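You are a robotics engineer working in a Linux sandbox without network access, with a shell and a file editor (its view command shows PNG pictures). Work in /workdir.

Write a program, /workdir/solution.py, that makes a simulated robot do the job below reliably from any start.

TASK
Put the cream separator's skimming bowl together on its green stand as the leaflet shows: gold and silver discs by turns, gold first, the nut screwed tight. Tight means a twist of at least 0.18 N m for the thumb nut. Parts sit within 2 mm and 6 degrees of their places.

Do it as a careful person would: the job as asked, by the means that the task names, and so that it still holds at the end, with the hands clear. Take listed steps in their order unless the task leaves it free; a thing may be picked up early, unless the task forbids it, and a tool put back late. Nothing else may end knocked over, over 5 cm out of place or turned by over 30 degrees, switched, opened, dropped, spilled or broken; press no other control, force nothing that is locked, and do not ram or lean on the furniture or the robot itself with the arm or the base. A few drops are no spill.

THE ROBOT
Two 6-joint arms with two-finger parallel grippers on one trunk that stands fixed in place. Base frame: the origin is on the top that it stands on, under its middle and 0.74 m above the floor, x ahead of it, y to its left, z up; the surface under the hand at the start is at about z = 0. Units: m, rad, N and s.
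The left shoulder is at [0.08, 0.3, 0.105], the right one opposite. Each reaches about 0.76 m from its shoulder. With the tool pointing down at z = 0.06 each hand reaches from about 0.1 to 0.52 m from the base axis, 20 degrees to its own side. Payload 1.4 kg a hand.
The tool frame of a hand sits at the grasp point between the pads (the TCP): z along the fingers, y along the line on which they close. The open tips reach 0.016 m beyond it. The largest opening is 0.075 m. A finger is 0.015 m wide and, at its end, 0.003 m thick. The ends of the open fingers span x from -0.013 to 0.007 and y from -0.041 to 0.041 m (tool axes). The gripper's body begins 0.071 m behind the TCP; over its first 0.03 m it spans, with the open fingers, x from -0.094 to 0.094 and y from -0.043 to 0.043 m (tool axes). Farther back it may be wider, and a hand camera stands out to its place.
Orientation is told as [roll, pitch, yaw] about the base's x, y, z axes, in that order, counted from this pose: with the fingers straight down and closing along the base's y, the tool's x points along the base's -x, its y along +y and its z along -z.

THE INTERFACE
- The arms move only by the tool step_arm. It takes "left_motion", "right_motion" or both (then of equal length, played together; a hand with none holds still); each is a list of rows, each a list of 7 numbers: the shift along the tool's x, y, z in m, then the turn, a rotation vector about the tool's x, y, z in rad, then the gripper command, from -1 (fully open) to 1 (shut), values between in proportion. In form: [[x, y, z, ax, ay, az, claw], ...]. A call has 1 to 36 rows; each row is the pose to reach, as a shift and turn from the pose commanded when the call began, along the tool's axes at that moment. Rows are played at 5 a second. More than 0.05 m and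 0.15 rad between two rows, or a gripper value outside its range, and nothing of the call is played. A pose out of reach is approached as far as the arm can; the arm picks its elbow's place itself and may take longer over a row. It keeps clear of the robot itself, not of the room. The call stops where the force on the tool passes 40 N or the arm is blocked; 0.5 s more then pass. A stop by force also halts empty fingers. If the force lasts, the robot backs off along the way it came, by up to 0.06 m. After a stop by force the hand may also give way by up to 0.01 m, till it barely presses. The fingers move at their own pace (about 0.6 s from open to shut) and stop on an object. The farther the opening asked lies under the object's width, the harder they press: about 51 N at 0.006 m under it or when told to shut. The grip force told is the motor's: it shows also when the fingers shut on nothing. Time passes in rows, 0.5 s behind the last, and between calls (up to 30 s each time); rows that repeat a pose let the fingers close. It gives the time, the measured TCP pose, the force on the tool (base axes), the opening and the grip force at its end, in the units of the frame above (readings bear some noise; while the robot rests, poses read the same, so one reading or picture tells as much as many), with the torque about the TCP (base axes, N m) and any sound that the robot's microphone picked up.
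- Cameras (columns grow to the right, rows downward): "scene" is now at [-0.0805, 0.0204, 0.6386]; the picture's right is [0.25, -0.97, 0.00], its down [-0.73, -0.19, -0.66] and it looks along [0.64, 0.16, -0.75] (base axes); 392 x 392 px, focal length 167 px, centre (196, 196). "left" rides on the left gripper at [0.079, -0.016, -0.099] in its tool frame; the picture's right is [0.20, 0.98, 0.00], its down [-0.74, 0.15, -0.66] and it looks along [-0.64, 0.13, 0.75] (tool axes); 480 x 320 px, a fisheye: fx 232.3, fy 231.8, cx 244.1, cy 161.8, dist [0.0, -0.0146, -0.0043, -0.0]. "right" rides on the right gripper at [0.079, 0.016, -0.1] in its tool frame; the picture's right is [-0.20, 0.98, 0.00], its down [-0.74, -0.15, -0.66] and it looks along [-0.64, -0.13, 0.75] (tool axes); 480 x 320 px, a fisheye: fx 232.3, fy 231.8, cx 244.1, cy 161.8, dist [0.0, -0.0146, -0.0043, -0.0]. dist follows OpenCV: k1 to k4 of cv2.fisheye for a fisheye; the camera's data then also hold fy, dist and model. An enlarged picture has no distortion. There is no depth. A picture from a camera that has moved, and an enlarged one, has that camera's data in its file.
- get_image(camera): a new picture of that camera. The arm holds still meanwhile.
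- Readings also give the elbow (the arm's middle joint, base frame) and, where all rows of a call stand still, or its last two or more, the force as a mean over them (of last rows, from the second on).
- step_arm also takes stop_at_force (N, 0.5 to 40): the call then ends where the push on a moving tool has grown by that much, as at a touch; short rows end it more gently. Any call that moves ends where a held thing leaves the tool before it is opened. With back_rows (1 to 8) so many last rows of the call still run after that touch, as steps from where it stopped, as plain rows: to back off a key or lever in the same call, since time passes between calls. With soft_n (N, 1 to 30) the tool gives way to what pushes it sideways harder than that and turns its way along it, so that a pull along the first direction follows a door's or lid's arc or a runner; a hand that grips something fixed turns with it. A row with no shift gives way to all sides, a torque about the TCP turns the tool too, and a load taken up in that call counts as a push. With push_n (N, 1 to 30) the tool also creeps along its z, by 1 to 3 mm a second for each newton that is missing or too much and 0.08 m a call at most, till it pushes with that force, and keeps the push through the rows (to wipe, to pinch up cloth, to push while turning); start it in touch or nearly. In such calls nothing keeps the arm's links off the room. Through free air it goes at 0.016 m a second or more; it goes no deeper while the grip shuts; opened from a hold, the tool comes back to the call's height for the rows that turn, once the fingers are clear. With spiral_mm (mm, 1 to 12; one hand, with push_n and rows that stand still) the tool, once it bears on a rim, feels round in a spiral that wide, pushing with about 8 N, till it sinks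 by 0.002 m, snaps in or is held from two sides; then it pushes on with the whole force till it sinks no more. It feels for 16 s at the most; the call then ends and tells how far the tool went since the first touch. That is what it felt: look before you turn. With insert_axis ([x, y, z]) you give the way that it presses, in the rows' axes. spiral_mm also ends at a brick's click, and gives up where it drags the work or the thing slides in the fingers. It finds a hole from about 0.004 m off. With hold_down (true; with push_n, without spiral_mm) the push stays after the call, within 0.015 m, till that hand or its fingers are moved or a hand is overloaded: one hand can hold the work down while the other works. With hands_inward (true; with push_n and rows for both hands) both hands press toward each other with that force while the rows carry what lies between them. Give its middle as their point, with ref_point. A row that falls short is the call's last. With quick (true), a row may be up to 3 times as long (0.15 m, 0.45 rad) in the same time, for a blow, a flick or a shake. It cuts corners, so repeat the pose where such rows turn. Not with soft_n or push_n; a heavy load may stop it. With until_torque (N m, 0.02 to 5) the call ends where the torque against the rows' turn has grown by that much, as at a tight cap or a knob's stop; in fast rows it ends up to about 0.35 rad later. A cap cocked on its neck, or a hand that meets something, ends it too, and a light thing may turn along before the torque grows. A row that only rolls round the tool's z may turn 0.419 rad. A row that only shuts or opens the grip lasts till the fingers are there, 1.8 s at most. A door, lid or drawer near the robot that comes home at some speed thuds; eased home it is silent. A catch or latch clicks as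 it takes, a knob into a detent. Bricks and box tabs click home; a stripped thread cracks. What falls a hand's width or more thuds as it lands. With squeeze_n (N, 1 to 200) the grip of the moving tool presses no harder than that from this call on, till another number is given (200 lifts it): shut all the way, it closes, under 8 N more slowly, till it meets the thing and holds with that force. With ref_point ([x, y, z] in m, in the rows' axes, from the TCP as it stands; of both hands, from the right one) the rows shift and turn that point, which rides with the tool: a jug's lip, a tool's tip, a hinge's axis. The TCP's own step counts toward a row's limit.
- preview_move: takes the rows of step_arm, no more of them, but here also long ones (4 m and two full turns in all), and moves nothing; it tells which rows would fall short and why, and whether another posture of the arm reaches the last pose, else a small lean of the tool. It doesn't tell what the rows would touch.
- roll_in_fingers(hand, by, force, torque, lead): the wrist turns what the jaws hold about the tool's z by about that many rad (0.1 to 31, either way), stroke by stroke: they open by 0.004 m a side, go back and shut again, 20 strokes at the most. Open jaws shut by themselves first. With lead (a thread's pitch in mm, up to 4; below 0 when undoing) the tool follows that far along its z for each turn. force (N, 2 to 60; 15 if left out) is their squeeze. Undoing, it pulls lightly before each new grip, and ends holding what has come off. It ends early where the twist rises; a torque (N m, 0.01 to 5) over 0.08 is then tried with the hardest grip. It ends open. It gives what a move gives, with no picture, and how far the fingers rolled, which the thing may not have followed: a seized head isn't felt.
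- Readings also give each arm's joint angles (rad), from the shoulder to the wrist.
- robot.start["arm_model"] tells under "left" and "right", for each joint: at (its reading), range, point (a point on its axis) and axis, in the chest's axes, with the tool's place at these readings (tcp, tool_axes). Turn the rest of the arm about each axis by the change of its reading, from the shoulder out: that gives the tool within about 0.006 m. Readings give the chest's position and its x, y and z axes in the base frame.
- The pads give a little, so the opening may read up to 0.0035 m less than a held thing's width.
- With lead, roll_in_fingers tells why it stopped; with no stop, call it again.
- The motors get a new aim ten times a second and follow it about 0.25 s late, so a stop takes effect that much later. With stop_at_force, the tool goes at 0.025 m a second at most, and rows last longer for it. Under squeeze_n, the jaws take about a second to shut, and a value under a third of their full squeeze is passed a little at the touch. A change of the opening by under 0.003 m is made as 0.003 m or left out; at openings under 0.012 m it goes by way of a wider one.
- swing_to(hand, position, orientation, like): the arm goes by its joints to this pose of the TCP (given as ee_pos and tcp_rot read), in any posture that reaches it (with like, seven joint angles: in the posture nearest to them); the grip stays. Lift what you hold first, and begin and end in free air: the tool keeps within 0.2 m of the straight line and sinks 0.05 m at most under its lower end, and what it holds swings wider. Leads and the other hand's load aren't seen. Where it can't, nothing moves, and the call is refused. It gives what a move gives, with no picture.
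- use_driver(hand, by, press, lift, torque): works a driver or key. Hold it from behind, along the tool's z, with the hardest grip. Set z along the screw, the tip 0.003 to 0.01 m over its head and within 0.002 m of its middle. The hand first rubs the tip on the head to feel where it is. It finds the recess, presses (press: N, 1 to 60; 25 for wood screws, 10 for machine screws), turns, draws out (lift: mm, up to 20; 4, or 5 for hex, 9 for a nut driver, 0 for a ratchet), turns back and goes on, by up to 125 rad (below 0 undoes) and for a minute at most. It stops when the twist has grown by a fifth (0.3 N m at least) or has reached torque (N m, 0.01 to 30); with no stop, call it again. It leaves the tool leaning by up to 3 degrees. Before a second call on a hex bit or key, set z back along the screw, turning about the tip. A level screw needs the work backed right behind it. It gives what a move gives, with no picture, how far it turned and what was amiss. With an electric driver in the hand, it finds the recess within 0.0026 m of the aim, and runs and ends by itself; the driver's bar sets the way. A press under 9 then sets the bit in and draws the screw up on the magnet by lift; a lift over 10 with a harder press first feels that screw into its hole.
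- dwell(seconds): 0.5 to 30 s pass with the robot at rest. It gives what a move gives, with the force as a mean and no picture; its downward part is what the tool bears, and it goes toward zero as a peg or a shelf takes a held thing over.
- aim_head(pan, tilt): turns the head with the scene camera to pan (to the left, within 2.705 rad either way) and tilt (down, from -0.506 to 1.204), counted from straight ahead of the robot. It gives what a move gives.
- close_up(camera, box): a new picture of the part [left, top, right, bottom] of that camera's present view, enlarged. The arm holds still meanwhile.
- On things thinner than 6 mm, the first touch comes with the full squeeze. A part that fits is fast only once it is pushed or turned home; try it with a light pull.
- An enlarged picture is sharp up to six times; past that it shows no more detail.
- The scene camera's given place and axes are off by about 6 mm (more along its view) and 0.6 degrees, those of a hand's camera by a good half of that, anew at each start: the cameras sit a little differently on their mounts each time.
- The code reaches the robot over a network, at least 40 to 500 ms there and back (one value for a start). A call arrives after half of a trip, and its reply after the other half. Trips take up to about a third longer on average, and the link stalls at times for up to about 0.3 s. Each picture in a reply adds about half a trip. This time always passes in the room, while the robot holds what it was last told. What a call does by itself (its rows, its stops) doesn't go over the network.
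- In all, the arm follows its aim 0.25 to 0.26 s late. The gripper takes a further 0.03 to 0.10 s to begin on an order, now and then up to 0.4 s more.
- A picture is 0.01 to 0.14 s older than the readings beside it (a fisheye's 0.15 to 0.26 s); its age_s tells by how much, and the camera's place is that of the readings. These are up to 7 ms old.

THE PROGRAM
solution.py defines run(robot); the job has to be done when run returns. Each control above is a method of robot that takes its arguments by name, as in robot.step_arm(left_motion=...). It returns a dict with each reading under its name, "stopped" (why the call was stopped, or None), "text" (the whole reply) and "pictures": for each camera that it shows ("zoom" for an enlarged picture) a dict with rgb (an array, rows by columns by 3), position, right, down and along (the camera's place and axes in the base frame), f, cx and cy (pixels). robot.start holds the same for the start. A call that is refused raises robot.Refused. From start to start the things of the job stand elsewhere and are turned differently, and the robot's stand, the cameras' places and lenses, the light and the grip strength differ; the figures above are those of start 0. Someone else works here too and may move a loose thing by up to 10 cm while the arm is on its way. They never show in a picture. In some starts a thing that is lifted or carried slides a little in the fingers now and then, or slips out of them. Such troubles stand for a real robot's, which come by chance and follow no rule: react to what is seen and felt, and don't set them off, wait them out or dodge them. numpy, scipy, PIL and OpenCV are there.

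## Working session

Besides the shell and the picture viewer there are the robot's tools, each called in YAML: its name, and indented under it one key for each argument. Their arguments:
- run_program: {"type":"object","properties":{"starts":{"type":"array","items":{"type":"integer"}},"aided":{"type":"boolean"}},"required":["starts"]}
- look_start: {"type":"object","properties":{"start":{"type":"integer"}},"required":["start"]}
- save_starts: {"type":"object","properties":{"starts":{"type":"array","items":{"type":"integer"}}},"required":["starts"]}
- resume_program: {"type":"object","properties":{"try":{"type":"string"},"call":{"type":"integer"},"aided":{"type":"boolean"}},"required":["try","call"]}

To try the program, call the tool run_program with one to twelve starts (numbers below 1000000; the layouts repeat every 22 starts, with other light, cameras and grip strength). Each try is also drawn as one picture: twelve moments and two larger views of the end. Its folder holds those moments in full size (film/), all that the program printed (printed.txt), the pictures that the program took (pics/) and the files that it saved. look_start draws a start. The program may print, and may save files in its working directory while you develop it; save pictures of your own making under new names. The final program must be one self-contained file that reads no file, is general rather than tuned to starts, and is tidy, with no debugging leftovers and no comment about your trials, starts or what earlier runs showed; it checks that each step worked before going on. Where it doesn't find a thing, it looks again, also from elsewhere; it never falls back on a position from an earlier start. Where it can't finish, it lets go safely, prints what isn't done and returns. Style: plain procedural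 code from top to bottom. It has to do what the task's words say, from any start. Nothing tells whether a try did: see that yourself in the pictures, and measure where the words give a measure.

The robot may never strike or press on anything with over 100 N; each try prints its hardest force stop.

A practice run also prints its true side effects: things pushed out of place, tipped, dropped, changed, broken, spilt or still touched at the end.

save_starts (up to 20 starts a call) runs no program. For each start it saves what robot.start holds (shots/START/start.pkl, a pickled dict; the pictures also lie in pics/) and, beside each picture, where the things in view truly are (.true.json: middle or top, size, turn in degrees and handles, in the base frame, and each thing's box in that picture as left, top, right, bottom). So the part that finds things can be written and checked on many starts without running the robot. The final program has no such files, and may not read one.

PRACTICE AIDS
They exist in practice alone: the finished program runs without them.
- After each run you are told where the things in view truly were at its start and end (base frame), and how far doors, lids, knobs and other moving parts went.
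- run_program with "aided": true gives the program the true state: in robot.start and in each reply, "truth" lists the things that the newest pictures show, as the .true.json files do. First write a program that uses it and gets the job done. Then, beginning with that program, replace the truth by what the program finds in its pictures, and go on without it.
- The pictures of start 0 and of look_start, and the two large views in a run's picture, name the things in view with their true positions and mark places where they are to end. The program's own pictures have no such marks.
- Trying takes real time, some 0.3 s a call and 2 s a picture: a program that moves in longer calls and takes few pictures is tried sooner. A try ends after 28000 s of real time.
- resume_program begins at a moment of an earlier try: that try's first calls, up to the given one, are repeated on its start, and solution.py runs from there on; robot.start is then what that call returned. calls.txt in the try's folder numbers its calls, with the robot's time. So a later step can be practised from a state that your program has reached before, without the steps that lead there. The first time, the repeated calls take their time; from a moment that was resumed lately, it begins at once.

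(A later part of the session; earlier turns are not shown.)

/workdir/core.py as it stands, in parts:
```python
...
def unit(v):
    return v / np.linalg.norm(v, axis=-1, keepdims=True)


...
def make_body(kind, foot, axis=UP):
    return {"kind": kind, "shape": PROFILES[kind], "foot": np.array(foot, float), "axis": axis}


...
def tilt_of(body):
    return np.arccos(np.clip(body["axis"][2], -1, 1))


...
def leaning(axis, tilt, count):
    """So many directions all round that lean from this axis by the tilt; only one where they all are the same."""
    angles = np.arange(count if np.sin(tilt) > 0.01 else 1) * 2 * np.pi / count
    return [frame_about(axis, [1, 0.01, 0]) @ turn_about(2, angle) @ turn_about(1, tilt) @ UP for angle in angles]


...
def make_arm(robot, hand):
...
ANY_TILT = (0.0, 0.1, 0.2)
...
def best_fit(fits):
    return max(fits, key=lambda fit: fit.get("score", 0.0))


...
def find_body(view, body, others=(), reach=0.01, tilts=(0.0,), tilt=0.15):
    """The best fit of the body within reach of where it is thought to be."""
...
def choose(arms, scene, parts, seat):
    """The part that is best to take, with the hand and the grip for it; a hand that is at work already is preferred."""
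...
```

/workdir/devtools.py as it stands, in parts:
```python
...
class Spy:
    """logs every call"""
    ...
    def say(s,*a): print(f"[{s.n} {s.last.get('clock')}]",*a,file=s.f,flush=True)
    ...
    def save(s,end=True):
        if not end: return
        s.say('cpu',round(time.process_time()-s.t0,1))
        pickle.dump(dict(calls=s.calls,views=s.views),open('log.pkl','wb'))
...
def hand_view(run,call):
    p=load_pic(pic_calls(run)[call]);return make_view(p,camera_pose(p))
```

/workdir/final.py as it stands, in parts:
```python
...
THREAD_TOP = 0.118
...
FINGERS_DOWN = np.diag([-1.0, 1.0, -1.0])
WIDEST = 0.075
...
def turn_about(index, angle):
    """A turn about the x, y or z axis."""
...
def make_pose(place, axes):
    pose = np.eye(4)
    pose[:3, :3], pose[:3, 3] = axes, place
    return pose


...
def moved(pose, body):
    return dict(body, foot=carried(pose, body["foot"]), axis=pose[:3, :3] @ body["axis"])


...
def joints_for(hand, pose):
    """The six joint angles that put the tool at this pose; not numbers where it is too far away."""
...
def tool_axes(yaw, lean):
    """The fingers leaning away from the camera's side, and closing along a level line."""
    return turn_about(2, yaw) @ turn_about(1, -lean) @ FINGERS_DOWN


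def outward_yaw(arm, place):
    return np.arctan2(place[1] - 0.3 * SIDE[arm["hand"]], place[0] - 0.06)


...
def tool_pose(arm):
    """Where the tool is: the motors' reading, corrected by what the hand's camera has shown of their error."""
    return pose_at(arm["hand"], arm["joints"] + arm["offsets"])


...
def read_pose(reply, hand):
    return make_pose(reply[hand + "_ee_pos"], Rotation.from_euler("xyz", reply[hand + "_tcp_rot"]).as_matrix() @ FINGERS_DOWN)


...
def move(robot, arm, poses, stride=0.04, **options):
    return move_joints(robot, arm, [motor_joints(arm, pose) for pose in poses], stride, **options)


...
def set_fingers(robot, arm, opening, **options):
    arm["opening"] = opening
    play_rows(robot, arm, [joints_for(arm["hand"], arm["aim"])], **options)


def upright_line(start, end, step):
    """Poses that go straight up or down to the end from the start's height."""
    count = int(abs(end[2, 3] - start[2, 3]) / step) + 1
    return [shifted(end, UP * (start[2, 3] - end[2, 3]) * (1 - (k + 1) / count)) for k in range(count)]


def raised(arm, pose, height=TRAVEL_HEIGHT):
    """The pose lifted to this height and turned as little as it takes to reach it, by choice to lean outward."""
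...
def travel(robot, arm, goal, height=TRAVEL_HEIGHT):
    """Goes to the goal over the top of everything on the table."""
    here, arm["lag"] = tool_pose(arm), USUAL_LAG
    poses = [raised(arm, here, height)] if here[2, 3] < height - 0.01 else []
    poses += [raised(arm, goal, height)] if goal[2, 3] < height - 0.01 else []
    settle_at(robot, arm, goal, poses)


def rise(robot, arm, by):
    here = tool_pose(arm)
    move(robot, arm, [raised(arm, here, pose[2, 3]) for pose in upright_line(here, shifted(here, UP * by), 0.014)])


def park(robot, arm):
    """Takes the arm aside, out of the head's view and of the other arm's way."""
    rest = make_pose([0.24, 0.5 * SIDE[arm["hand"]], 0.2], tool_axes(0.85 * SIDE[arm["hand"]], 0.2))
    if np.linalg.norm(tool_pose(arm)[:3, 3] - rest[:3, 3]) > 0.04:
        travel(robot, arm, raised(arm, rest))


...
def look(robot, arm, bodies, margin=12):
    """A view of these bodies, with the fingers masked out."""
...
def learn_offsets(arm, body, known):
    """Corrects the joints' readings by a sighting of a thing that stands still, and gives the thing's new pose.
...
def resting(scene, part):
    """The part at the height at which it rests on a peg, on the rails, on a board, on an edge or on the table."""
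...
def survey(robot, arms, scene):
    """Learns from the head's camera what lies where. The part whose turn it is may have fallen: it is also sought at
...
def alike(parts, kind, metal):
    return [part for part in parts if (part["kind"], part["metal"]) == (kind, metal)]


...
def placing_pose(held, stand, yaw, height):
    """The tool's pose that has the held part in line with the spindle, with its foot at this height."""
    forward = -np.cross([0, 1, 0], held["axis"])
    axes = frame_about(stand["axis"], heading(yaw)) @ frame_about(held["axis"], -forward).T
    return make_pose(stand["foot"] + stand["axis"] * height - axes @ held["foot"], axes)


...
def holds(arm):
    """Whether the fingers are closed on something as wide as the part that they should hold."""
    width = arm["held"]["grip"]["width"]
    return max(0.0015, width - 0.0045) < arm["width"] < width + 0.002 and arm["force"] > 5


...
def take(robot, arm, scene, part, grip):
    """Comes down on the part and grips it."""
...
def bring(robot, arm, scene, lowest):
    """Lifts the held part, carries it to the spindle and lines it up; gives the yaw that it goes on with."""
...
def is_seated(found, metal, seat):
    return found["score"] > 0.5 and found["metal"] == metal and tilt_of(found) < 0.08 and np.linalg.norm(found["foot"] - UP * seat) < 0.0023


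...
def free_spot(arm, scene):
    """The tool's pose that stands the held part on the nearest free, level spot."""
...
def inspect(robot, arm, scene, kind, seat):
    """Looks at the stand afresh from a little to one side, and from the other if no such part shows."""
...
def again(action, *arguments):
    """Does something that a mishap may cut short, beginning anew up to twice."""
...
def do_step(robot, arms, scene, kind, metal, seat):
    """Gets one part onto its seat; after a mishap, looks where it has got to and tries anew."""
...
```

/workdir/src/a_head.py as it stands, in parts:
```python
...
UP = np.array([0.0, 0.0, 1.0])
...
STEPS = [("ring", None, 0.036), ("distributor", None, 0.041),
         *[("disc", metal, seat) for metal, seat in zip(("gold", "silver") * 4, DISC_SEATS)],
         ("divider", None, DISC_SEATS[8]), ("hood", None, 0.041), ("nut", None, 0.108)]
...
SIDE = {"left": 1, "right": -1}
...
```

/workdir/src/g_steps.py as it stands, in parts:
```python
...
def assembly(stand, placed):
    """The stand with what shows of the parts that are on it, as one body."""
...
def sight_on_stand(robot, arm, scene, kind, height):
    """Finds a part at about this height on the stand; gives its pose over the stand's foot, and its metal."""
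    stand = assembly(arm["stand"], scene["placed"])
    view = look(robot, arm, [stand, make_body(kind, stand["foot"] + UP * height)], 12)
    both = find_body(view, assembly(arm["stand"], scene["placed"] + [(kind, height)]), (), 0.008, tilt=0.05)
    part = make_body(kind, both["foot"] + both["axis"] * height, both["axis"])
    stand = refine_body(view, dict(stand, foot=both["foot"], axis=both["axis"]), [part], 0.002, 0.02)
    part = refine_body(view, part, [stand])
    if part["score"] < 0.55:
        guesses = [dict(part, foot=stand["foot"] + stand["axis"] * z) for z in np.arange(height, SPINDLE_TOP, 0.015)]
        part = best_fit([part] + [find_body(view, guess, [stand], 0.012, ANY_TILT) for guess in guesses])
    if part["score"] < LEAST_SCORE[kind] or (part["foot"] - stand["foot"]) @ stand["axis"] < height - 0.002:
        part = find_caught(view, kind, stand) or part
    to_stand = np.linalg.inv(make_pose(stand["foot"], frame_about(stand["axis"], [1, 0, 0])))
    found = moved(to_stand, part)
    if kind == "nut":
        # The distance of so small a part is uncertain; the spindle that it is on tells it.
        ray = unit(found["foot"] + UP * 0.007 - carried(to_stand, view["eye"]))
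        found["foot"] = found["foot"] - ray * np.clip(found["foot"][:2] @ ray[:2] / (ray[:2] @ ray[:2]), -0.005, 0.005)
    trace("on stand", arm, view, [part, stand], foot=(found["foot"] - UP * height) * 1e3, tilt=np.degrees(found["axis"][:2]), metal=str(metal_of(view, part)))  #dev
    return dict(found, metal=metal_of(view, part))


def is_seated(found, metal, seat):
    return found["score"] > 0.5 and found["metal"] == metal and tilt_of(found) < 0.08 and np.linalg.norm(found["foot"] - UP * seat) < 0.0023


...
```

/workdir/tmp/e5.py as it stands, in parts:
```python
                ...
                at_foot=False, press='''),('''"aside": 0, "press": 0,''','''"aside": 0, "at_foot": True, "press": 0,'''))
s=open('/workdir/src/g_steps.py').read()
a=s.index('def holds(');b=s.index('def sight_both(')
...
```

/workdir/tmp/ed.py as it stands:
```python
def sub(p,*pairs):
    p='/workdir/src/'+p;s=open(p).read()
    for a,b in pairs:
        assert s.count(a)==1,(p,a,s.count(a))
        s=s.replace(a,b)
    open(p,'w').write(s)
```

```bash
cd /workdir && python - <<'E'
import sys
sys.path.insert(0,'tmp')
from ed import sub
sub('g_steps.py',
('''        part = best_fit([part] + [find_body(view, guess, [stand], 0.012, ANY_TILT) for guess in guesses])
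''','''        elsewhere = best_fit([find_body(view, guess, [stand], 0.012, ANY_TILT) for guess in guesses])
        part = elsewhere if elsewhere["score"] > part["score"] + 0.08 else part
'''),
('''    return found["score"] > 0.5 and found["metal"] == metal and tilt_of(found) < 0.08 and np.linalg.norm(found["foot"] - UP * seat) < 0.0023
''','''    """Whether the part was seen in its place. A disc may fit less well, as its metal tells it from the one beneath."""
    seen = found["score"] > (0.45 if metal else 0.5) and found["metal"] == metal
    return seen and tilt_of(found) < 0.08 and np.linalg.norm(found["foot"] - UP * seat) < 0.0023
'''))
E
python build.py; python tmp/lint.py
cat > tmp/n5.py <<'E'
import sys; sys.path.insert(0,'/workdir')
from devtools import *
core.trace=lambda *a,**k:0
np.set_printoptions(precision=1,suppress=True,linewidth=160)
placed=[(k,s) for k,_,s in STEPS[:-1]]
for c in (247,274,240,270):
    v=hand_view('037_start56',c)
    ray=unit(v['axes']@np.r_[(np.array([270,400])-v['centre'])/v['f'],1]);top=v['eye']+ray*0.128
    st=find_body(v,assembly(make_body('stand',[*top[:2],top[2]-0.12]),placed),(),0.03,tilt=0.05)
    core.look=lambda *a:v
    t=time.time();f=sight_on_stand(None,dict(stand=make_body('stand',st['foot'])),dict(placed=placed),'nut',0.108 if c in(247,274) else .118)
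    print(c,round(f['score'],2),f['foot']*1e3,np.degrees(tilt_of(f)).round(1),round(time.time()-t))
class R: pass
r=R();r.start=pickle.load(open('/workdir/shots/0/start.pkl','rb'));arms=[make_arm(r,h) for h in SIDE]
SC=pickle.load(open('tmp/scenes4.pkl','rb'))
for s in (122,110,118,124):
    S=dict(SC[s],parts=[],placed=placed,failures=[]);o=[]
    for arm in arms: arm['stand']=S['stand']
    for tilt in(.25,.6):
      for ax in leaning(UP,tilt,8):
        part=dict(make_body('nut',S['stand']['foot']+[*(ax[:2]*.008),.118],ax),metal=None)
        arm,part,g=choose(arms,S,[part],.108)
        o.append('none' if g is None else arm['hand'][0]+('F' if g['at_foot'] else 't')+'%.0f'%np.degrees(g['yaw']))
    print(s,S['stand']['foot']*100,o)
E
python tmp/n5.py
```

```text
unused {'run'}
lines 1557 longest 141 []
247 0.46 [-12.1  -3.7 105.5] 2.3 1
274 0.83 [  0.1  -0.4 116.4] 36.1 1
240 0.76 [  0.1  -0.2 121. ] 8.5 0
270 0.75 [ -0.6   0.9 120.9] 13.6 0
122 [38.3  1.3  0. ] ['lt-41', 'lt-41', 'lt-41', 'lt-42', 'lt-42', 'lt-42', 'lt-42', 'lt-42', 'lt-21', 'lt19', 'lt-71', 'lt-42', 'lt-22', 'rt44', 'rt74', 'rt-16']
110 [43.2 14.5  0. ] ['lt-22', 'lt-22', 'lt-22', 'lt-22', 'lt-23', 'lt-23', 'lt-23', 'lt-23', 'lt-22', 'lt18', 'lt-72', 'lt-22', 'lt-13', 'lt27', 'lt-63', 'lt-23']
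118 [38.8  3.9  0. ] ['lt-38', 'lt-38', 'lt-38', 'lt-38', 'lt-39', 'lt-39', 'lt-39', 'lt-38', 'lt-18', 'lt22', 'lt-68', 'lt-38', 'lt-19', 'lt21', 'lt-69', 'rt-15']
124 [41.5  3.4  0. ] ['lt-37', 'lt-37', 'lt-37', 'lt-37', 'lt-37', 'lt-37', 'lt-37', 'lt-37', 'lt-27', 'lt24', 'lt-66', 'lt-37', 'lt-17', 'lt23', 'lt-67', 'rt-17']
```

```bash
cd /workdir && cat > tmp/sol_nut.py <<'E'
import sys; sys.path.insert(0,'/workdir')
from devtools import *
import traceback
def cocked(robot,spy):
    pics={c:robot.get_image(camera=c) for c in('scene','left','right')}
    spy.start=dict(pics['right'],pictures={c:pics[c]['pictures'][c] for c in pics})
    arms=[make_arm(robot,h) for h in SIDE]
    for arm in arms:
        h=arm['hand'];p=np.array(spy.start[h+'_ee_pos'])+[0,0,.02];rot=spy.start[h+'_tcp_rot']
        r=robot.swing_to(hand=h,position=list(p),orientation=list(rot))
        arm['aim']=make_pose(p,Rotation.from_euler('xyz',rot).as_matrix()@FINGERS_DOWN);arm['joints']=joints_for(h,read_pose(r,h))
        set_fingers(robot,arm,WIDEST)
    scene={"placed":[(k,s) for k,_,s in STEPS[:-1]],"parts":[],"failures":[]}
    for arm in arms[::-1]:
        again(calibrate_camera,robot,arm);again(park,robot,arm)
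    survey(robot,arms,scene)
    arm=arms[1];st=make_body('stand',scene['stand']['foot'])
    travel(robot,arm,raised(arm,make_pose(st['foot']+UP*.16,tool_axes(outward_yaw(arm,st['foot']),.3)),0.0))
    g=assembly(st,scene['placed']);v=look(robot,arm,[g],30);f=learn_offsets(arm,find_body(v,g,(),.03,tilt=.05),(*st['foot'][:2],0.0))
    arm['stand']=dict(st,foot=f['foot'],sighted=True)
    found=inspect(robot,arm,scene,'nut',.108)
    first=[[dict(found,foot=found['foot']+scene['stand']['foot'])]];old=core.find_parts
    core.find_parts=lambda *a:first.pop() if first else old(*a)
    do_step(robot,arms,scene,'nut',None,.108);spy.say('DONE')
    for arm in arms: again(free_hand,robot,arms,arm,scene);again(park,robot,arm)
def fresh(robot,spy):
    arms,scene=[make_arm(robot,h) for h in SIDE],{"placed":[],"parts":[],"failures":[]}
    for arm in arms:
        again(calibrate_camera,robot,arm);again(park,robot,arm)
    survey(robot,arms,scene)
    near=[p for p in scene['parts'] if p['kind']=='disc' and np.hypot(p['foot'][0]-.06,p['foot'][1]+.3)<.17]
    for part in near*3:
        arm,part,grip=choose(arms,scene,[part],0.065);park(robot,arms[arm is arms[0]])
        try: take(robot,arm,scene,part,grip);spy.say('TAKEN')
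        except Trouble as t: spy.say('TROUBLE',t,'joints',arm['joints'].round(3),'offsets',arm['offsets'].round(3),'pose',tool_pose(arm).round(3).tolist())
        scene['failures'].append((part,arm['hand'],grip['yaw']));arm['held']=None
        again(free_hand,robot,arms,arm,scene)
    for n in range(0 if near else 4):
        part=alike(scene['parts'],'nut',None)[0]
        arm,part,grip=choose([arms[1]] if n<3 else [arms[0]],scene,[part],.108);park(robot,arms[arm is arms[0]])
        take(robot,arm,scene,part,grip)
        yaw=bring(robot,arm,scene,.108);before=tool_pose(arm)
        move(robot,arm,upright_line(tool_pose(arm),placing_pose(arm["held"],arm["stand"],yaw,THREAD_TOP-0.005),0.005))
        spy.say('SEATED',is_seated(sight_on_stand(robot,arm,scene,"nut",THREAD_TOP),None,THREAD_TOP),'moved',((tool_pose(arm)-before)[:3,3]@turn_about(2,yaw)*1e3).round(1))
        try: rise(robot,arm,.02)
        except Trouble as t: spy.say('TROUBLE',t)
        spy.say('holds',holds(arm))
        goal=free_spot(arm,scene);spot=moved(goal,arm['held'])['foot']
        again(free_hand,robot,arms,arm,scene)
        scene['parts']=[p for p in scene['parts'] if p is not part]+[resting(scene,dict(part,foot=spot))]
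    for arm in arms: again(park,robot,arm)
def run(robot):
    spy=Spy(robot)
    try: (cocked if robot.start['clock']>100 else fresh)(spy,spy)
    except Exception: spy.say(traceback.format_exc())
    spy.save()
E
cp tmp/sol_nut.py solution.py
```

```text
(no output)
```

run_program:
  starts: [58,56,29,23]
  aided: true

```text
start 58: the program ran to its end; ended at 130 s after 51 calls; force stops 0; side effects: none; picture: runs/038_start58/film.png
truly, at the start (base frame, m): bowl stand middle [0.426, 0.028, 0.061], turned 72.0 degrees; rubber ring middle [0.242, -0.212, 0.02], turned -94.0 degrees; distributor middle [0.342, -0.205, 0.037], turned 88.0 degrees; studded disc middle [0.276, 0.303, 0.026], turned -89.0 degrees; plain disc middle [0.367, 0.214, 0.026], turned -49.0 degrees; studded disc middle [0.457, 0.215, 0.026], turned -9.0 degrees; plain disc middle [0.277, 0.213, 0.026], turned 31.0 degrees; studded disc middle [0.177, -0.207, 0.012], turned -85.0 degrees; plain disc middle [0.456, 0.305, 0.026], turned 111.0 degrees; studded disc middle [0.366, 0.304, 0.026], turned 151.0 degrees; plain disc middle [0.338, -0.128, 0.026], turned -174.0 degrees; dividing disc middle [0.427, -0.135, 0.033], turned -94.0 degrees; bowl hood middle [0.411, -0.259, 0.042], turned -88.0 degrees; thumb nut middle [0.296, -0.297, 0.015], turned -94.0 degrees; disc board middle [0.366, 0.259, 0.019], turned -89.0 degrees; hood board middle [0.332, -0.214, 0.019], turned -94.0 degrees
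truly, at the end (base frame, m): bowl stand middle [0.426, 0.028, 0.061], turned 72.0 degrees; rubber ring middle [0.242, -0.212, 0.02], turned -94.0 degrees; distributor middle [0.342, -0.205, 0.037], turned 88.0 degrees; studded disc middle [0.276, 0.303, 0.026], turned -89.0 degrees; plain disc middle [0.367, 0.214, 0.026], turned -49.0 degrees; studded disc middle [0.457, 0.215, 0.026], turned -9.0 degrees; plain disc middle [0.277, 0.213, 0.026], turned 31.0 degrees; studded disc middle [0.176, -0.207, 0.012], turned -90.0 degrees; plain disc middle [0.456, 0.305, 0.026], turned 111.0 degrees; studded disc middle [0.366, 0.304, 0.026], turned 151.0 degrees; plain disc middle [0.338, -0.128, 0.026], turned -174.0 degrees; dividing disc middle [0.428, -0.135, 0.033], turned -94.0 degrees; bowl hood middle [0.411, -0.259, 0.042], turned -88.0 degrees; thumb nut middle [0.296, -0.297, 0.015], turned -94.0 degrees; green t-shirt middle [0.442, 0.518, 0.038], its own corners (two of the hem, then the upper outer ends) [[0.372, 0.519, 0.006], [0.429, 0.518, 0.005], [0.469, 0.424, 0.005], [0.382, 0.6, 0.009]], the middle of its top edge [0.534, 0.512, 0.006], 21% lying open; wash pan middle [0.435, 0.515, 0.038], turned -90.0 degrees

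start 56: the program ran to its end; ended at 81 s after 35 calls; force stops 0; side effects: none; picture: runs/038_start56/film.png
truly, at the start (base frame, m): bowl stand middle [0.392, 0.014, 0.061], turned -23.0 degrees; rubber ring middle [0.287, -0.214, 0.02], turned -90.0 degrees; distributor middle [0.382, -0.214, 0.037], turned -90.0 degrees; studded disc middle [0.243, 0.332, 0.014], turned -5.0 degrees; plain disc middle [0.371, 0.215, 0.026], turned -50.0 degrees; studded disc middle [0.461, 0.215, 0.026], turned -10.0 degrees; plain disc middle [0.281, 0.214, 0.026], turned 30.0 degrees; studded disc middle [0.229, -0.035, 0.008], turned -115.0 degrees; plain disc middle [0.5, 0.311, 0.016], turned -63.0 degrees; studded disc middle [0.371, 0.305, 0.026], turned 150.0 degrees; plain disc middle [0.377, -0.124, 0.026], turned -170.0 degrees; dividing disc middle [0.467, -0.124, 0.033], turned -90.0 degrees; bowl hood middle [0.495, -0.234, 0.042], turned 140.0 degrees; thumb nut middle [0.329, -0.286, 0.015], turned -147.0 degrees; disc board middle [0.371, 0.26, 0.019], turned -90.0 degrees; hood board middle [0.377, -0.21, 0.019], turned -90.0 degrees
truly, at the end (base frame, m): bowl stand middle [0.392, 0.012, 0.061], turned -24.0 degrees; rubber ring middle [0.287, -0.214, 0.02], turned -90.0 degrees; studded disc middle [0.243, 0.332, 0.014], turned -5.0 degrees; plain disc middle [0.371, 0.215, 0.026], turned -50.0 degrees; studded disc middle [0.461, 0.215, 0.026], turned -10.0 degrees; plain disc middle [0.281, 0.214, 0.026], turned 30.0 degrees; studded disc middle [0.229, -0.035, 0.008], turned -115.0 degrees; plain disc middle [0.5, 0.311, 0.016], turned -63.0 degrees; studded disc middle [0.371, 0.305, 0.026], turned 150.0 degrees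; plain disc middle [0.377, -0.124, 0.026], turned -170.0 degrees; dividing disc middle [0.467, -0.124, 0.033], turned -90.0 degrees; thumb nut middle [0.392, 0.012, 0.125], turned -105.0 degrees; disc board middle [0.371, 0.26, 0.019], turned -90.0 degrees; bowl leaflet middle [0.618, 0.04, 0.133], turned -90.0 degrees; green t-shirt middle [0.442, 0.518, 0.038], its own corners (two of the hem, then the upper outer ends) [[0.372, 0.519, 0.006], [0.429, 0.518, 0.005], [0.469, 0.424, 0.005], [0.382, 0.6, 0.009]], the middle of its top edge [0.534, 0.512, 0.006], 21% lying open; wash pan middle [0.435, 0.515, 0.038], turned -90.0 degrees

start 29: the program ran to its end; ended at 121 s after 52 calls; force stops 3, the hardest at 54 N; side effects: skim disc4 is still touched; skim nut is still touched; picture: runs/038_start29/film.png
truly, at the start (base frame, m): bowl stand middle [0.422, 0.079, 0.061], turned -103.0 degrees; rubber ring middle [0.265, -0.175, 0.02], turned -89.0 degrees; distributor middle [0.462, -0.174, 0.037], turned -109.0 degrees; studded disc middle [0.225, 0.363, 0.014], turned -128.0 degrees; plain disc middle [0.368, 0.258, 0.026], turned -46.0 degrees; studded disc middle [0.458, 0.264, 0.026], turned -6.0 degrees; plain disc middle [0.284, 0.188, 0.012], turned 26.0 degrees; studded disc middle [0.22, -0.029, 0.012], turned -147.0 degrees; plain disc middle [0.452, 0.354, 0.026], turned 114.0 degrees; studded disc middle [0.362, 0.348, 0.026], turned 154.0 degrees; plain disc middle [0.319, -0.122, 0.016], turned -43.0 degrees; dividing disc middle [0.444, -0.083, 0.033], turned -89.0 degrees; bowl hood middle [0.241, -0.271, 0.042], turned 15.0 degrees; thumb nut middle [0.356, -0.243, 0.015], turned 132.0 degrees; disc board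 middle [0.365, 0.303, 0.019], turned -86.0 degrees; hood board middle [0.355, -0.17, 0.019], turned -89.0 degrees
truly, at the end (base frame, m): bowl stand middle [0.422, 0.079, 0.061], turned -103.0 degrees; rubber ring middle [0.265, -0.175, 0.02], turned -89.0 degrees; studded disc middle [0.225, 0.363, 0.014], turned -128.0 degrees; plain disc middle [0.368, 0.258, 0.026], turned -46.0 degrees; studded disc middle [0.458, 0.264, 0.026], turned -6.0 degrees; plain disc middle [0.284, 0.188, 0.012], turned 26.0 degrees; studded disc middle [0.22, -0.028, 0.012], turned -146.0 degrees; plain disc middle [0.452, 0.354, 0.026], turned 114.0 degrees; studded disc middle [0.362, 0.348, 0.026], turned 154.0 degrees; dividing disc middle [0.444, -0.083, 0.033], turned -89.0 degrees; bowl hood middle [0.241, -0.271, 0.042], turned 15.0 degrees; thumb nut middle [0.322, 0.073, 0.025], turned 148.0 degrees; hood board middle [0.355, -0.17, 0.019], turned -89.0 degrees; disc board middle [0.365, 0.303, 0.019], turned -86.0 degrees; green t-shirt middle [0.442, 0.568, 0.038], its own corners (two of the hem, then the upper outer ends) [[0.372, 0.569, 0.006], [0.429, 0.568, 0.005], [0.469, 0.474, 0.005], [0.382, 0.65, 0.009]], the middle of its top edge [0.534, 0.562, 0.006], 21% lying open; wash pan middle [0.435, 0.565, 0.038], turned -90.0 degrees

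start 23: the program ran to its end; ended at 121 s after 58 calls; force stops 0; side effects: none; picture: runs/038_start23/film.png
truly, at the start (base frame, m): bowl stand middle [0.37, 0.042, 0.061], turned -94.0 degrees; rubber ring middle [0.215, -0.213, 0.02], turned -92.0 degrees; distributor middle [0.405, -0.207, 0.037], turned 120.0 degrees; studded disc middle [0.235, 0.294, 0.026], turned -90.0 degrees; plain disc middle [0.326, 0.205, 0.026], turned -50.0 degrees; studded disc middle [0.416, 0.206, 0.026], turned -10.0 degrees; plain disc middle [0.219, 0.152, 0.014], turned -20.0 degrees; studded disc middle [0.165, -0.066, 0.012], turned 172.0 degrees; plain disc middle [0.466, 0.296, 0.015], turned 180.0 degrees; studded disc middle [0.325, 0.295, 0.026], turned 150.0 degrees; plain disc middle [0.31, -0.081, 0.014], turned 174.0 degrees; dividing disc middle [0.398, -0.129, 0.033], turned -92.0 degrees; bowl hood middle [0.395, -0.292, 0.042], turned -79.0 degrees; thumb nut middle [0.298, -0.269, 0.015], turned 179.0 degrees; disc board middle [0.326, 0.25, 0.019], turned -90.0 degrees; hood board middle [0.305, -0.212, 0.019], turned -92.0 degrees
truly, at the end (base frame, m): bowl stand middle [0.369, 0.042, 0.061], turned -94.0 degrees; rubber ring middle [0.215, -0.213, 0.02], turned -92.0 degrees; studded disc middle [0.235, 0.294, 0.026], turned -90.0 degrees; plain disc middle [0.326, 0.205, 0.026], turned -50.0 degrees; studded disc middle [0.416, 0.206, 0.026], turned -10.0 degrees; plain disc middle [0.219, 0.152, 0.014], turned -20.0 degrees; studded disc middle [0.165, -0.066, 0.012], turned 172.0 degrees; plain disc middle [0.466, 0.296, 0.015], turned 180.0 degrees; studded disc middle [0.325, 0.295, 0.026], turned 150.0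 degrees; plain disc middle [0.31, -0.081, 0.014], turned 174.0 degrees; dividing disc middle [0.398, -0.129, 0.033], turned -92.0 degrees; bowl hood middle [0.395, -0.292, 0.042], turned -79.0 degrees; thumb nut middle [0.369, 0.042, 0.125], turned -128.0 degrees; green t-shirt middle [0.392, 0.518, 0.038], its own corners (two of the hem, then the upper outer ends) [[0.322, 0.519, 0.006], [0.379, 0.518, 0.005], [0.419, 0.424, 0.005], [0.332, 0.6, 0.009]], the middle of its top edge [0.484, 0.512, 0.006], 21% lying open; disc board middle [0.326, 0.25, 0.019], turned -90.0 degrees; wash pan middle [0.385, 0.515, 0.038], turned -90.0 degrees
```

```bash
cd /workdir && for s in 29 56 23; do echo == $s; grep -E "PART|line up|on stand|SEATED|TROUBLE|STOPPED|holds|REACH|Error|File|shut|TEXT" runs/038_start$s/log.txt | cut -c1-230; done; echo == 58;  grep -E "PART|TROUBLE|STOPPED|REACH|Error|File|TAKEN" runs/038_start58/log.txt | cut -c1-420
```

```text
== 29
[15 24.8] PART R w74.9 g0 F [1.8, -2.8, 2.5] lag [ 0.6 -0.4  0.4] kind nut None foot [ 362.6 -243.5    8. ] tilt 0.0 grip [50.6 50.   3.   0. ] merit 3.6
[23 70.8] shut R w29.0 g16 F [-0.4, 0.1, -0.3] lag [ 0.4  0.7 -0.6]
[26 77.0] line up R w29.0 g17 F [3.1, 1.3, 1.2] lag [1.4 1.6 3.3] miss [  5.3  -2.1 136.5] tilt [3.8 4.1] foot [ 9.4  1.3 17.7]
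[28 79.6] line up R w29.0 g17 F [0.1, -0.7, -1.0] lag [2.  0.8 5.1] miss [  1.4   0.4 124.9] tilt [ 0.7 -0. ] foot [ 8.6 -0.7 18.8]
[30 81.8] line up R w29.0 g16 F [0.0, -0.2, -1.3] lag [1.9 1.2 6.6] miss [ -1.3  -2.5 125.4] tilt [-0.7 -0.4] foot [ 9.6 -1.  17. ]
[32 84.1] line up R w29.0 g17 F [0.7, -0.5, 0.9] lag [1.1 1.9 0.2] miss [  0.5   1.  135.7] tilt [-3.5 -2.2] foot [ 8.4 -0.1 17.3]
[34 86.6] line up R w29.0 g17 F [-2.4, -3.0, -1.2] lag [2.2 2.  2.7] miss [ -0.8  -2.1 126.7] tilt [2.3 1.8] foot [ 9.8 -0.9 16.4]
[36 88.9] line up R w29.0 g17 F [-2.0, -3.1, -3.7] lag [1.2 0.8 3.9] miss [  1.1   2.6 126.7] tilt [-1.8 -1.4] foot [ 8.4 -0.1 17.4]
[38 91.4] line up R w29.0 g17 F [-1.6, -1.9, -0.3] lag [1.6 1.  2.7] miss [ -0.8   1.2 128.4] tilt [3.1 2.6] foot [ 9.   1.2 18.3]
[40 93.7] line up R w29.0 g17 F [-0.4, -0.4, -2.3] lag [1.7 1.5 6.1] miss [  0.3  -0.5 123.6] tilt [0.3 0.1] foot [ 8.8  0.8 18.6]
[42 95.9] v16 on stand R nut 0.86 stand 0.85 foot [-0.   0.1  0.3] tilt [-0.1 -0.3] metal None
[42 95.9] SEATED True moved [ 1.7  0.6 -6.6]
[43 97.9] holds True
[46 105.9] STOPPED stopped in row 8 (right hand): the force on the tool passed its limit at 50 N (the readings are from after the stop); the commanded pose is now the measured one
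[46 105.9] TEXT stops so far: 1, the hardest at 50 N | stopped in row 8 (right hand): the force on the tool passed its limit at 50 N (the readings are from after the stop); the commanded pose is now the measured one
[46 105.9] TROUBLE text in free_hand: stopped in row 8 (right hand): the force on the tool passed its limit at 50 N (the readings are from after the stop); the commanded pose is now the measured one
[47 107.3] TEXT stops so far: 1, the hardest at 50 N
[48 110.5] TEXT stops so far: 1, the hardest at 50 N
[49 113.5] STOPPED stopped in row 8 (right hand): the force on the tool passed its limit at 54 N (the readings are from after the stop); the commanded pose is now the measured one
[49 113.5] TEXT stops so far: 2, the hardest at 54 N | stopped in row 8 (right hand): the force on the tool passed its limit at 54 N (the readings are from after the stop); the commanded pose is now the measured one
[49 113.5] TROUBLE text in free_hand: stopped in row 8 (right hand): the force on the tool passed its limit at 54 N (the readings are from after the stop); the commanded pose is now the measured one
[50 114.9] TEXT stops so far: 2, the hardest at 54 N
[51 118.1] TEXT stops so far: 2, the hardest at 54 N
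[52 121.1] STOPPED stopped in row 8 (right hand): the force on the tool passed its limit at 50 N (the readings are from after the stop); the commanded pose is now the measured one
[52 121.1] TEXT stops so far: 3, the hardest at 54 N | stopped in row 8 (right hand): the force on the tool passed its limit at 50 N (the readings are from after the stop); the commanded pose is now the measured one
[52 121.1] TROUBLE text in free_hand: stopped in row 8 (right hand): the force on the tool passed its limit at 50 N (the readings are from after the stop); the commanded pose is now the measured one
  File "/workdir/core.py", line 1515, in again
  File "/workdir/core.py", line 1460, in free_hand
  File "/workdir/core.py", line 1442, in set_down
  File "/workdir/core.py", line 276, in move
  File "/workdir/core.py", line 272, in move_joints
  File "/workdir/core.py", line 262, in play_rows
  File "/workdir/core.py", line 85, in require
  File "solution.py", line 54, in run
  File "solution.py", line 49, in fresh
  File "/workdir/core.py", line 1518, in again
  File "/workdir/core.py", line 85, in require
== 56
[15 23.0] PART R w74.9 g0 F [1.2, -2.7, 2.6] lag [ 1.7 -1.8 -0.9] kind nut None foot [ 326.6 -290.     8. ] tilt 0.0 grip [ 2.1 35.   3.   0. ] merit 4.3
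[23 64.1] shut R w29.4 g18 F [-4.8, -0.8, 2.3] lag [0.9 0.2 1. ]
[26 69.5] line up R w29.4 g18 F [1.5, -0.4, 1.3] lag [ 0.4  1.9 -0.2] miss [  2.9  -8.3 139.9] tilt [-0.1  0.3] foot [ 4.7  0.2 19.3]
[28 71.7] line up R w29.4 g18 F [-3.2, -5.2, -2.4] lag [1.4 1.7 0.5] miss [-8.000e-01  1.000e-01  1.283e+02] tilt [0.1 0.3] foot [ 4.6  0.1 19.5]
[30 73.5] v10 on stand R nut 0.81 stand 0.81 foot [ 0.  -0.   0.4] tilt [-0.3 -0.2] metal None
[30 73.5] SEATED True moved [  0.4  -0.7 -11.1]
[31 75.6] STOPPED stopped in row 3 (right hand): the held thing left the tool; the commanded pose is now the measured one
[31 75.6] TEXT stopped in row 3 (right hand): the held thing left the tool; the commanded pose is now the measured one
[31 75.6] TROUBLE stopped in row 3 (right hand): the held thing left the tool; the commanded pose is now the measured one
[31 75.6] holds False
[33 78.3] PART R w22.0 g0 F [-3.5, -5.3, -3.8] lag [-1.5 -1.3 -1.7] kind nut None foot [440. 100.   0.] tilt 0.0 grip [26.5 30.   3.   0. ] merit 4.4
  File "solution.py", line 54, in run
  File "solution.py", line 41, in fresh
  File "/workdir/core.py", line 1181, in take
  File "/workdir/core.py", line 1168, in sight_part
  File "/workdir/core.py", line 85, in require
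== 23
[15 24.3] PART R w75.0 g0 F [-0.7, 1.3, 0.3] lag [ 1.4 -0.1  0.4] kind nut None foot [ 292.6 -260.9    8. ] tilt 0.0 grip [-0.5 30.   3.   0. ] merit 4.2
[23 67.3] shut R w29.3 g19 F [-0.4, 0.3, 2.8] lag [2.6 0.7 0.2]
[26 73.0] line up R w29.3 g19 F [-3.5, -4.4, -3.6] lag [2.1 1.9 0.5] miss [ -1.3  -0.5 131.2] tilt [0.2 0.1] foot [ 2.6  0.1 21.7]
[28 75.5] line up R w29.3 g19 F [5.1, 3.2, 2.3] lag [3.7 1.7 3.8] miss [ -1.9  -0.2 123.9] tilt [0.  0.7] foot [ 2.7 -0.  21.6]
[30 77.6] line up R w29.3 g19 F [4.2, 3.1, 0.6] lag [3.4 2.  4.2] miss [ -0.3  -0.3 126.1] tilt [-0.   0.3] foot [ 2.6  0.  21.6]
[32 79.6] v11 on stand R nut 0.90 stand 0.84 foot [-0.   0.   0.3] tilt [-0.1 -0.1] metal None
[32 79.6] SEATED True moved [ 0.6 -1.3 -9.1]
[33 81.3] holds True
[38 91.4] PART R w39.3 g0 F [1.0, 0.5, -2.9] lag [-0.2 -2.2  0.5] kind nut None foot [260.  60.   0.] tilt 0.0 grip [60.9 30.   3.   0. ] merit 4.2
[44 101.8] shut R w29.3 g17 F [0.5, 1.0, 1.9] lag [ 0.6  1.9 -0.6]
[47 106.1] line up R w29.3 g17 F [0.1, 0.3, 0.4] lag [ 2.6  0.1 -0.1] miss [ -1.5   1.5 131.1] tilt [-0.6 -0.6] foot [ 3.2  0.  22.3]
[49 108.3] line up R w29.3 g17 F [0.5, -0.2, 0.0] lag [3.7 1.3 1.5] miss [ -1.5  -0.9 126.4] tilt [0.5 0.2] foot [ 3.1  0.1 22.4]
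[51 110.5] line up R w29.3 g17 F [-0.3, -1.9, -0.4] lag [ 2.2  0.5 -0.1] miss [  1.    0.4 129.1] tilt [0.  0.2] foot [ 3.2  0.  22.3]
[53 112.6] v17 on stand R nut 0.88 stand 0.85 foot [ 0.  -0.   0.3] tilt [-0.2 -0. ] metal None
[53 112.6] SEATED True moved [ -1.4  -0.9 -12.4]
[54 114.5] STOPPED stopped in row 3 (right hand): the held thing left the tool; the commanded pose is now the measured one
[54 114.5] TEXT stopped in row 3 (right hand): the held thing left the tool; the commanded pose is now the measured one
[54 114.5] TROUBLE stopped in row 3 (right hand): the held thing left the tool; the commanded pose is now the measured one
[54 114.5] holds False
[56 117.5] PART R w30.2 g0 F [-4.9, -5.1, -4.2] lag [-1.4 -0.6 -2.5] kind nut None foot [260.  60.   0.] tilt 0.0 grip [60.9 30.   3.   0. ] merit 4.2
  File "solution.py", line 54, in run
  File "solution.py", line 41, in fresh
  File "/workdir/core.py", line 1181, in take
  File "/workdir/core.py", line 1168, in sight_part
  File "/workdir/core.py", line 85, in require
== 58
[15 23.5] PART L w74.9 g0 F [1.2, 1.7, 0.8] lag [1.1 0.8 0.5] kind disc gold foot [ 179.  -202.2    4.8] tilt 10.2 grip [-146.7   25.     0.     0. ] merit 0.6
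[27 76.5] STOPPED stopped in row 1 (left hand): the held thing left the tool; the commanded pose is now the measured one
[27 76.5] TROUBLE stopped in row 1 (left hand): the held thing left the tool; the commanded pose is now the measured one joints [-1.375  0.887  0.857  1.102  0.178  1.2  ] offsets [ 0.027  0.006  0.013  0.062  0.021 -0.002] pose [[0.821, 0.552, -0.147, 0.18], [0.509, -0.824, -0.248, -0.2], [-0.258, 0.129, -0.958, 0.04], [0.0, 0.0, 0.0, 1.0]]
[29 78.9] PART L w12.2 g0 F [-2.1, 8.6, -2.5] lag [-1.7  2.4  0.3] kind disc gold foot [ 179.  -202.2    4.8] tilt 10.2 grip [-146.7   25.     0.     0. ] merit 0.1
[34 87.9] REACH ['left hand out of reach, approached as far as the arm can: row 3 (row 3: the arm would meet the other arm; short by 0.007 m and 0.0 rad)']
[34 87.9] TROUBLE a pose was out of reach joints [-1.383  0.974  0.73   1.146  0.216  1.212] offsets [ 0.036  0.015  0.021  0.038  0.039 -0.01 ] pose [[0.813, 0.547, -0.199, 0.176], [0.494, -0.83, -0.261, -0.217], [-0.308, 0.113, -0.945, 0.025], [0.0, 0.0, 0.0, 1.0]]
[36 90.3] PART R w74.9 g0 F [0.2, 0.5, -0.2] lag [ 0.3 -1.4  0.1] kind disc gold foot [ 179.  -202.2    4.8] tilt 10.2 grip [139.4  25.    0.    0. ] merit -0.4
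[47 119.5] TAKEN
```

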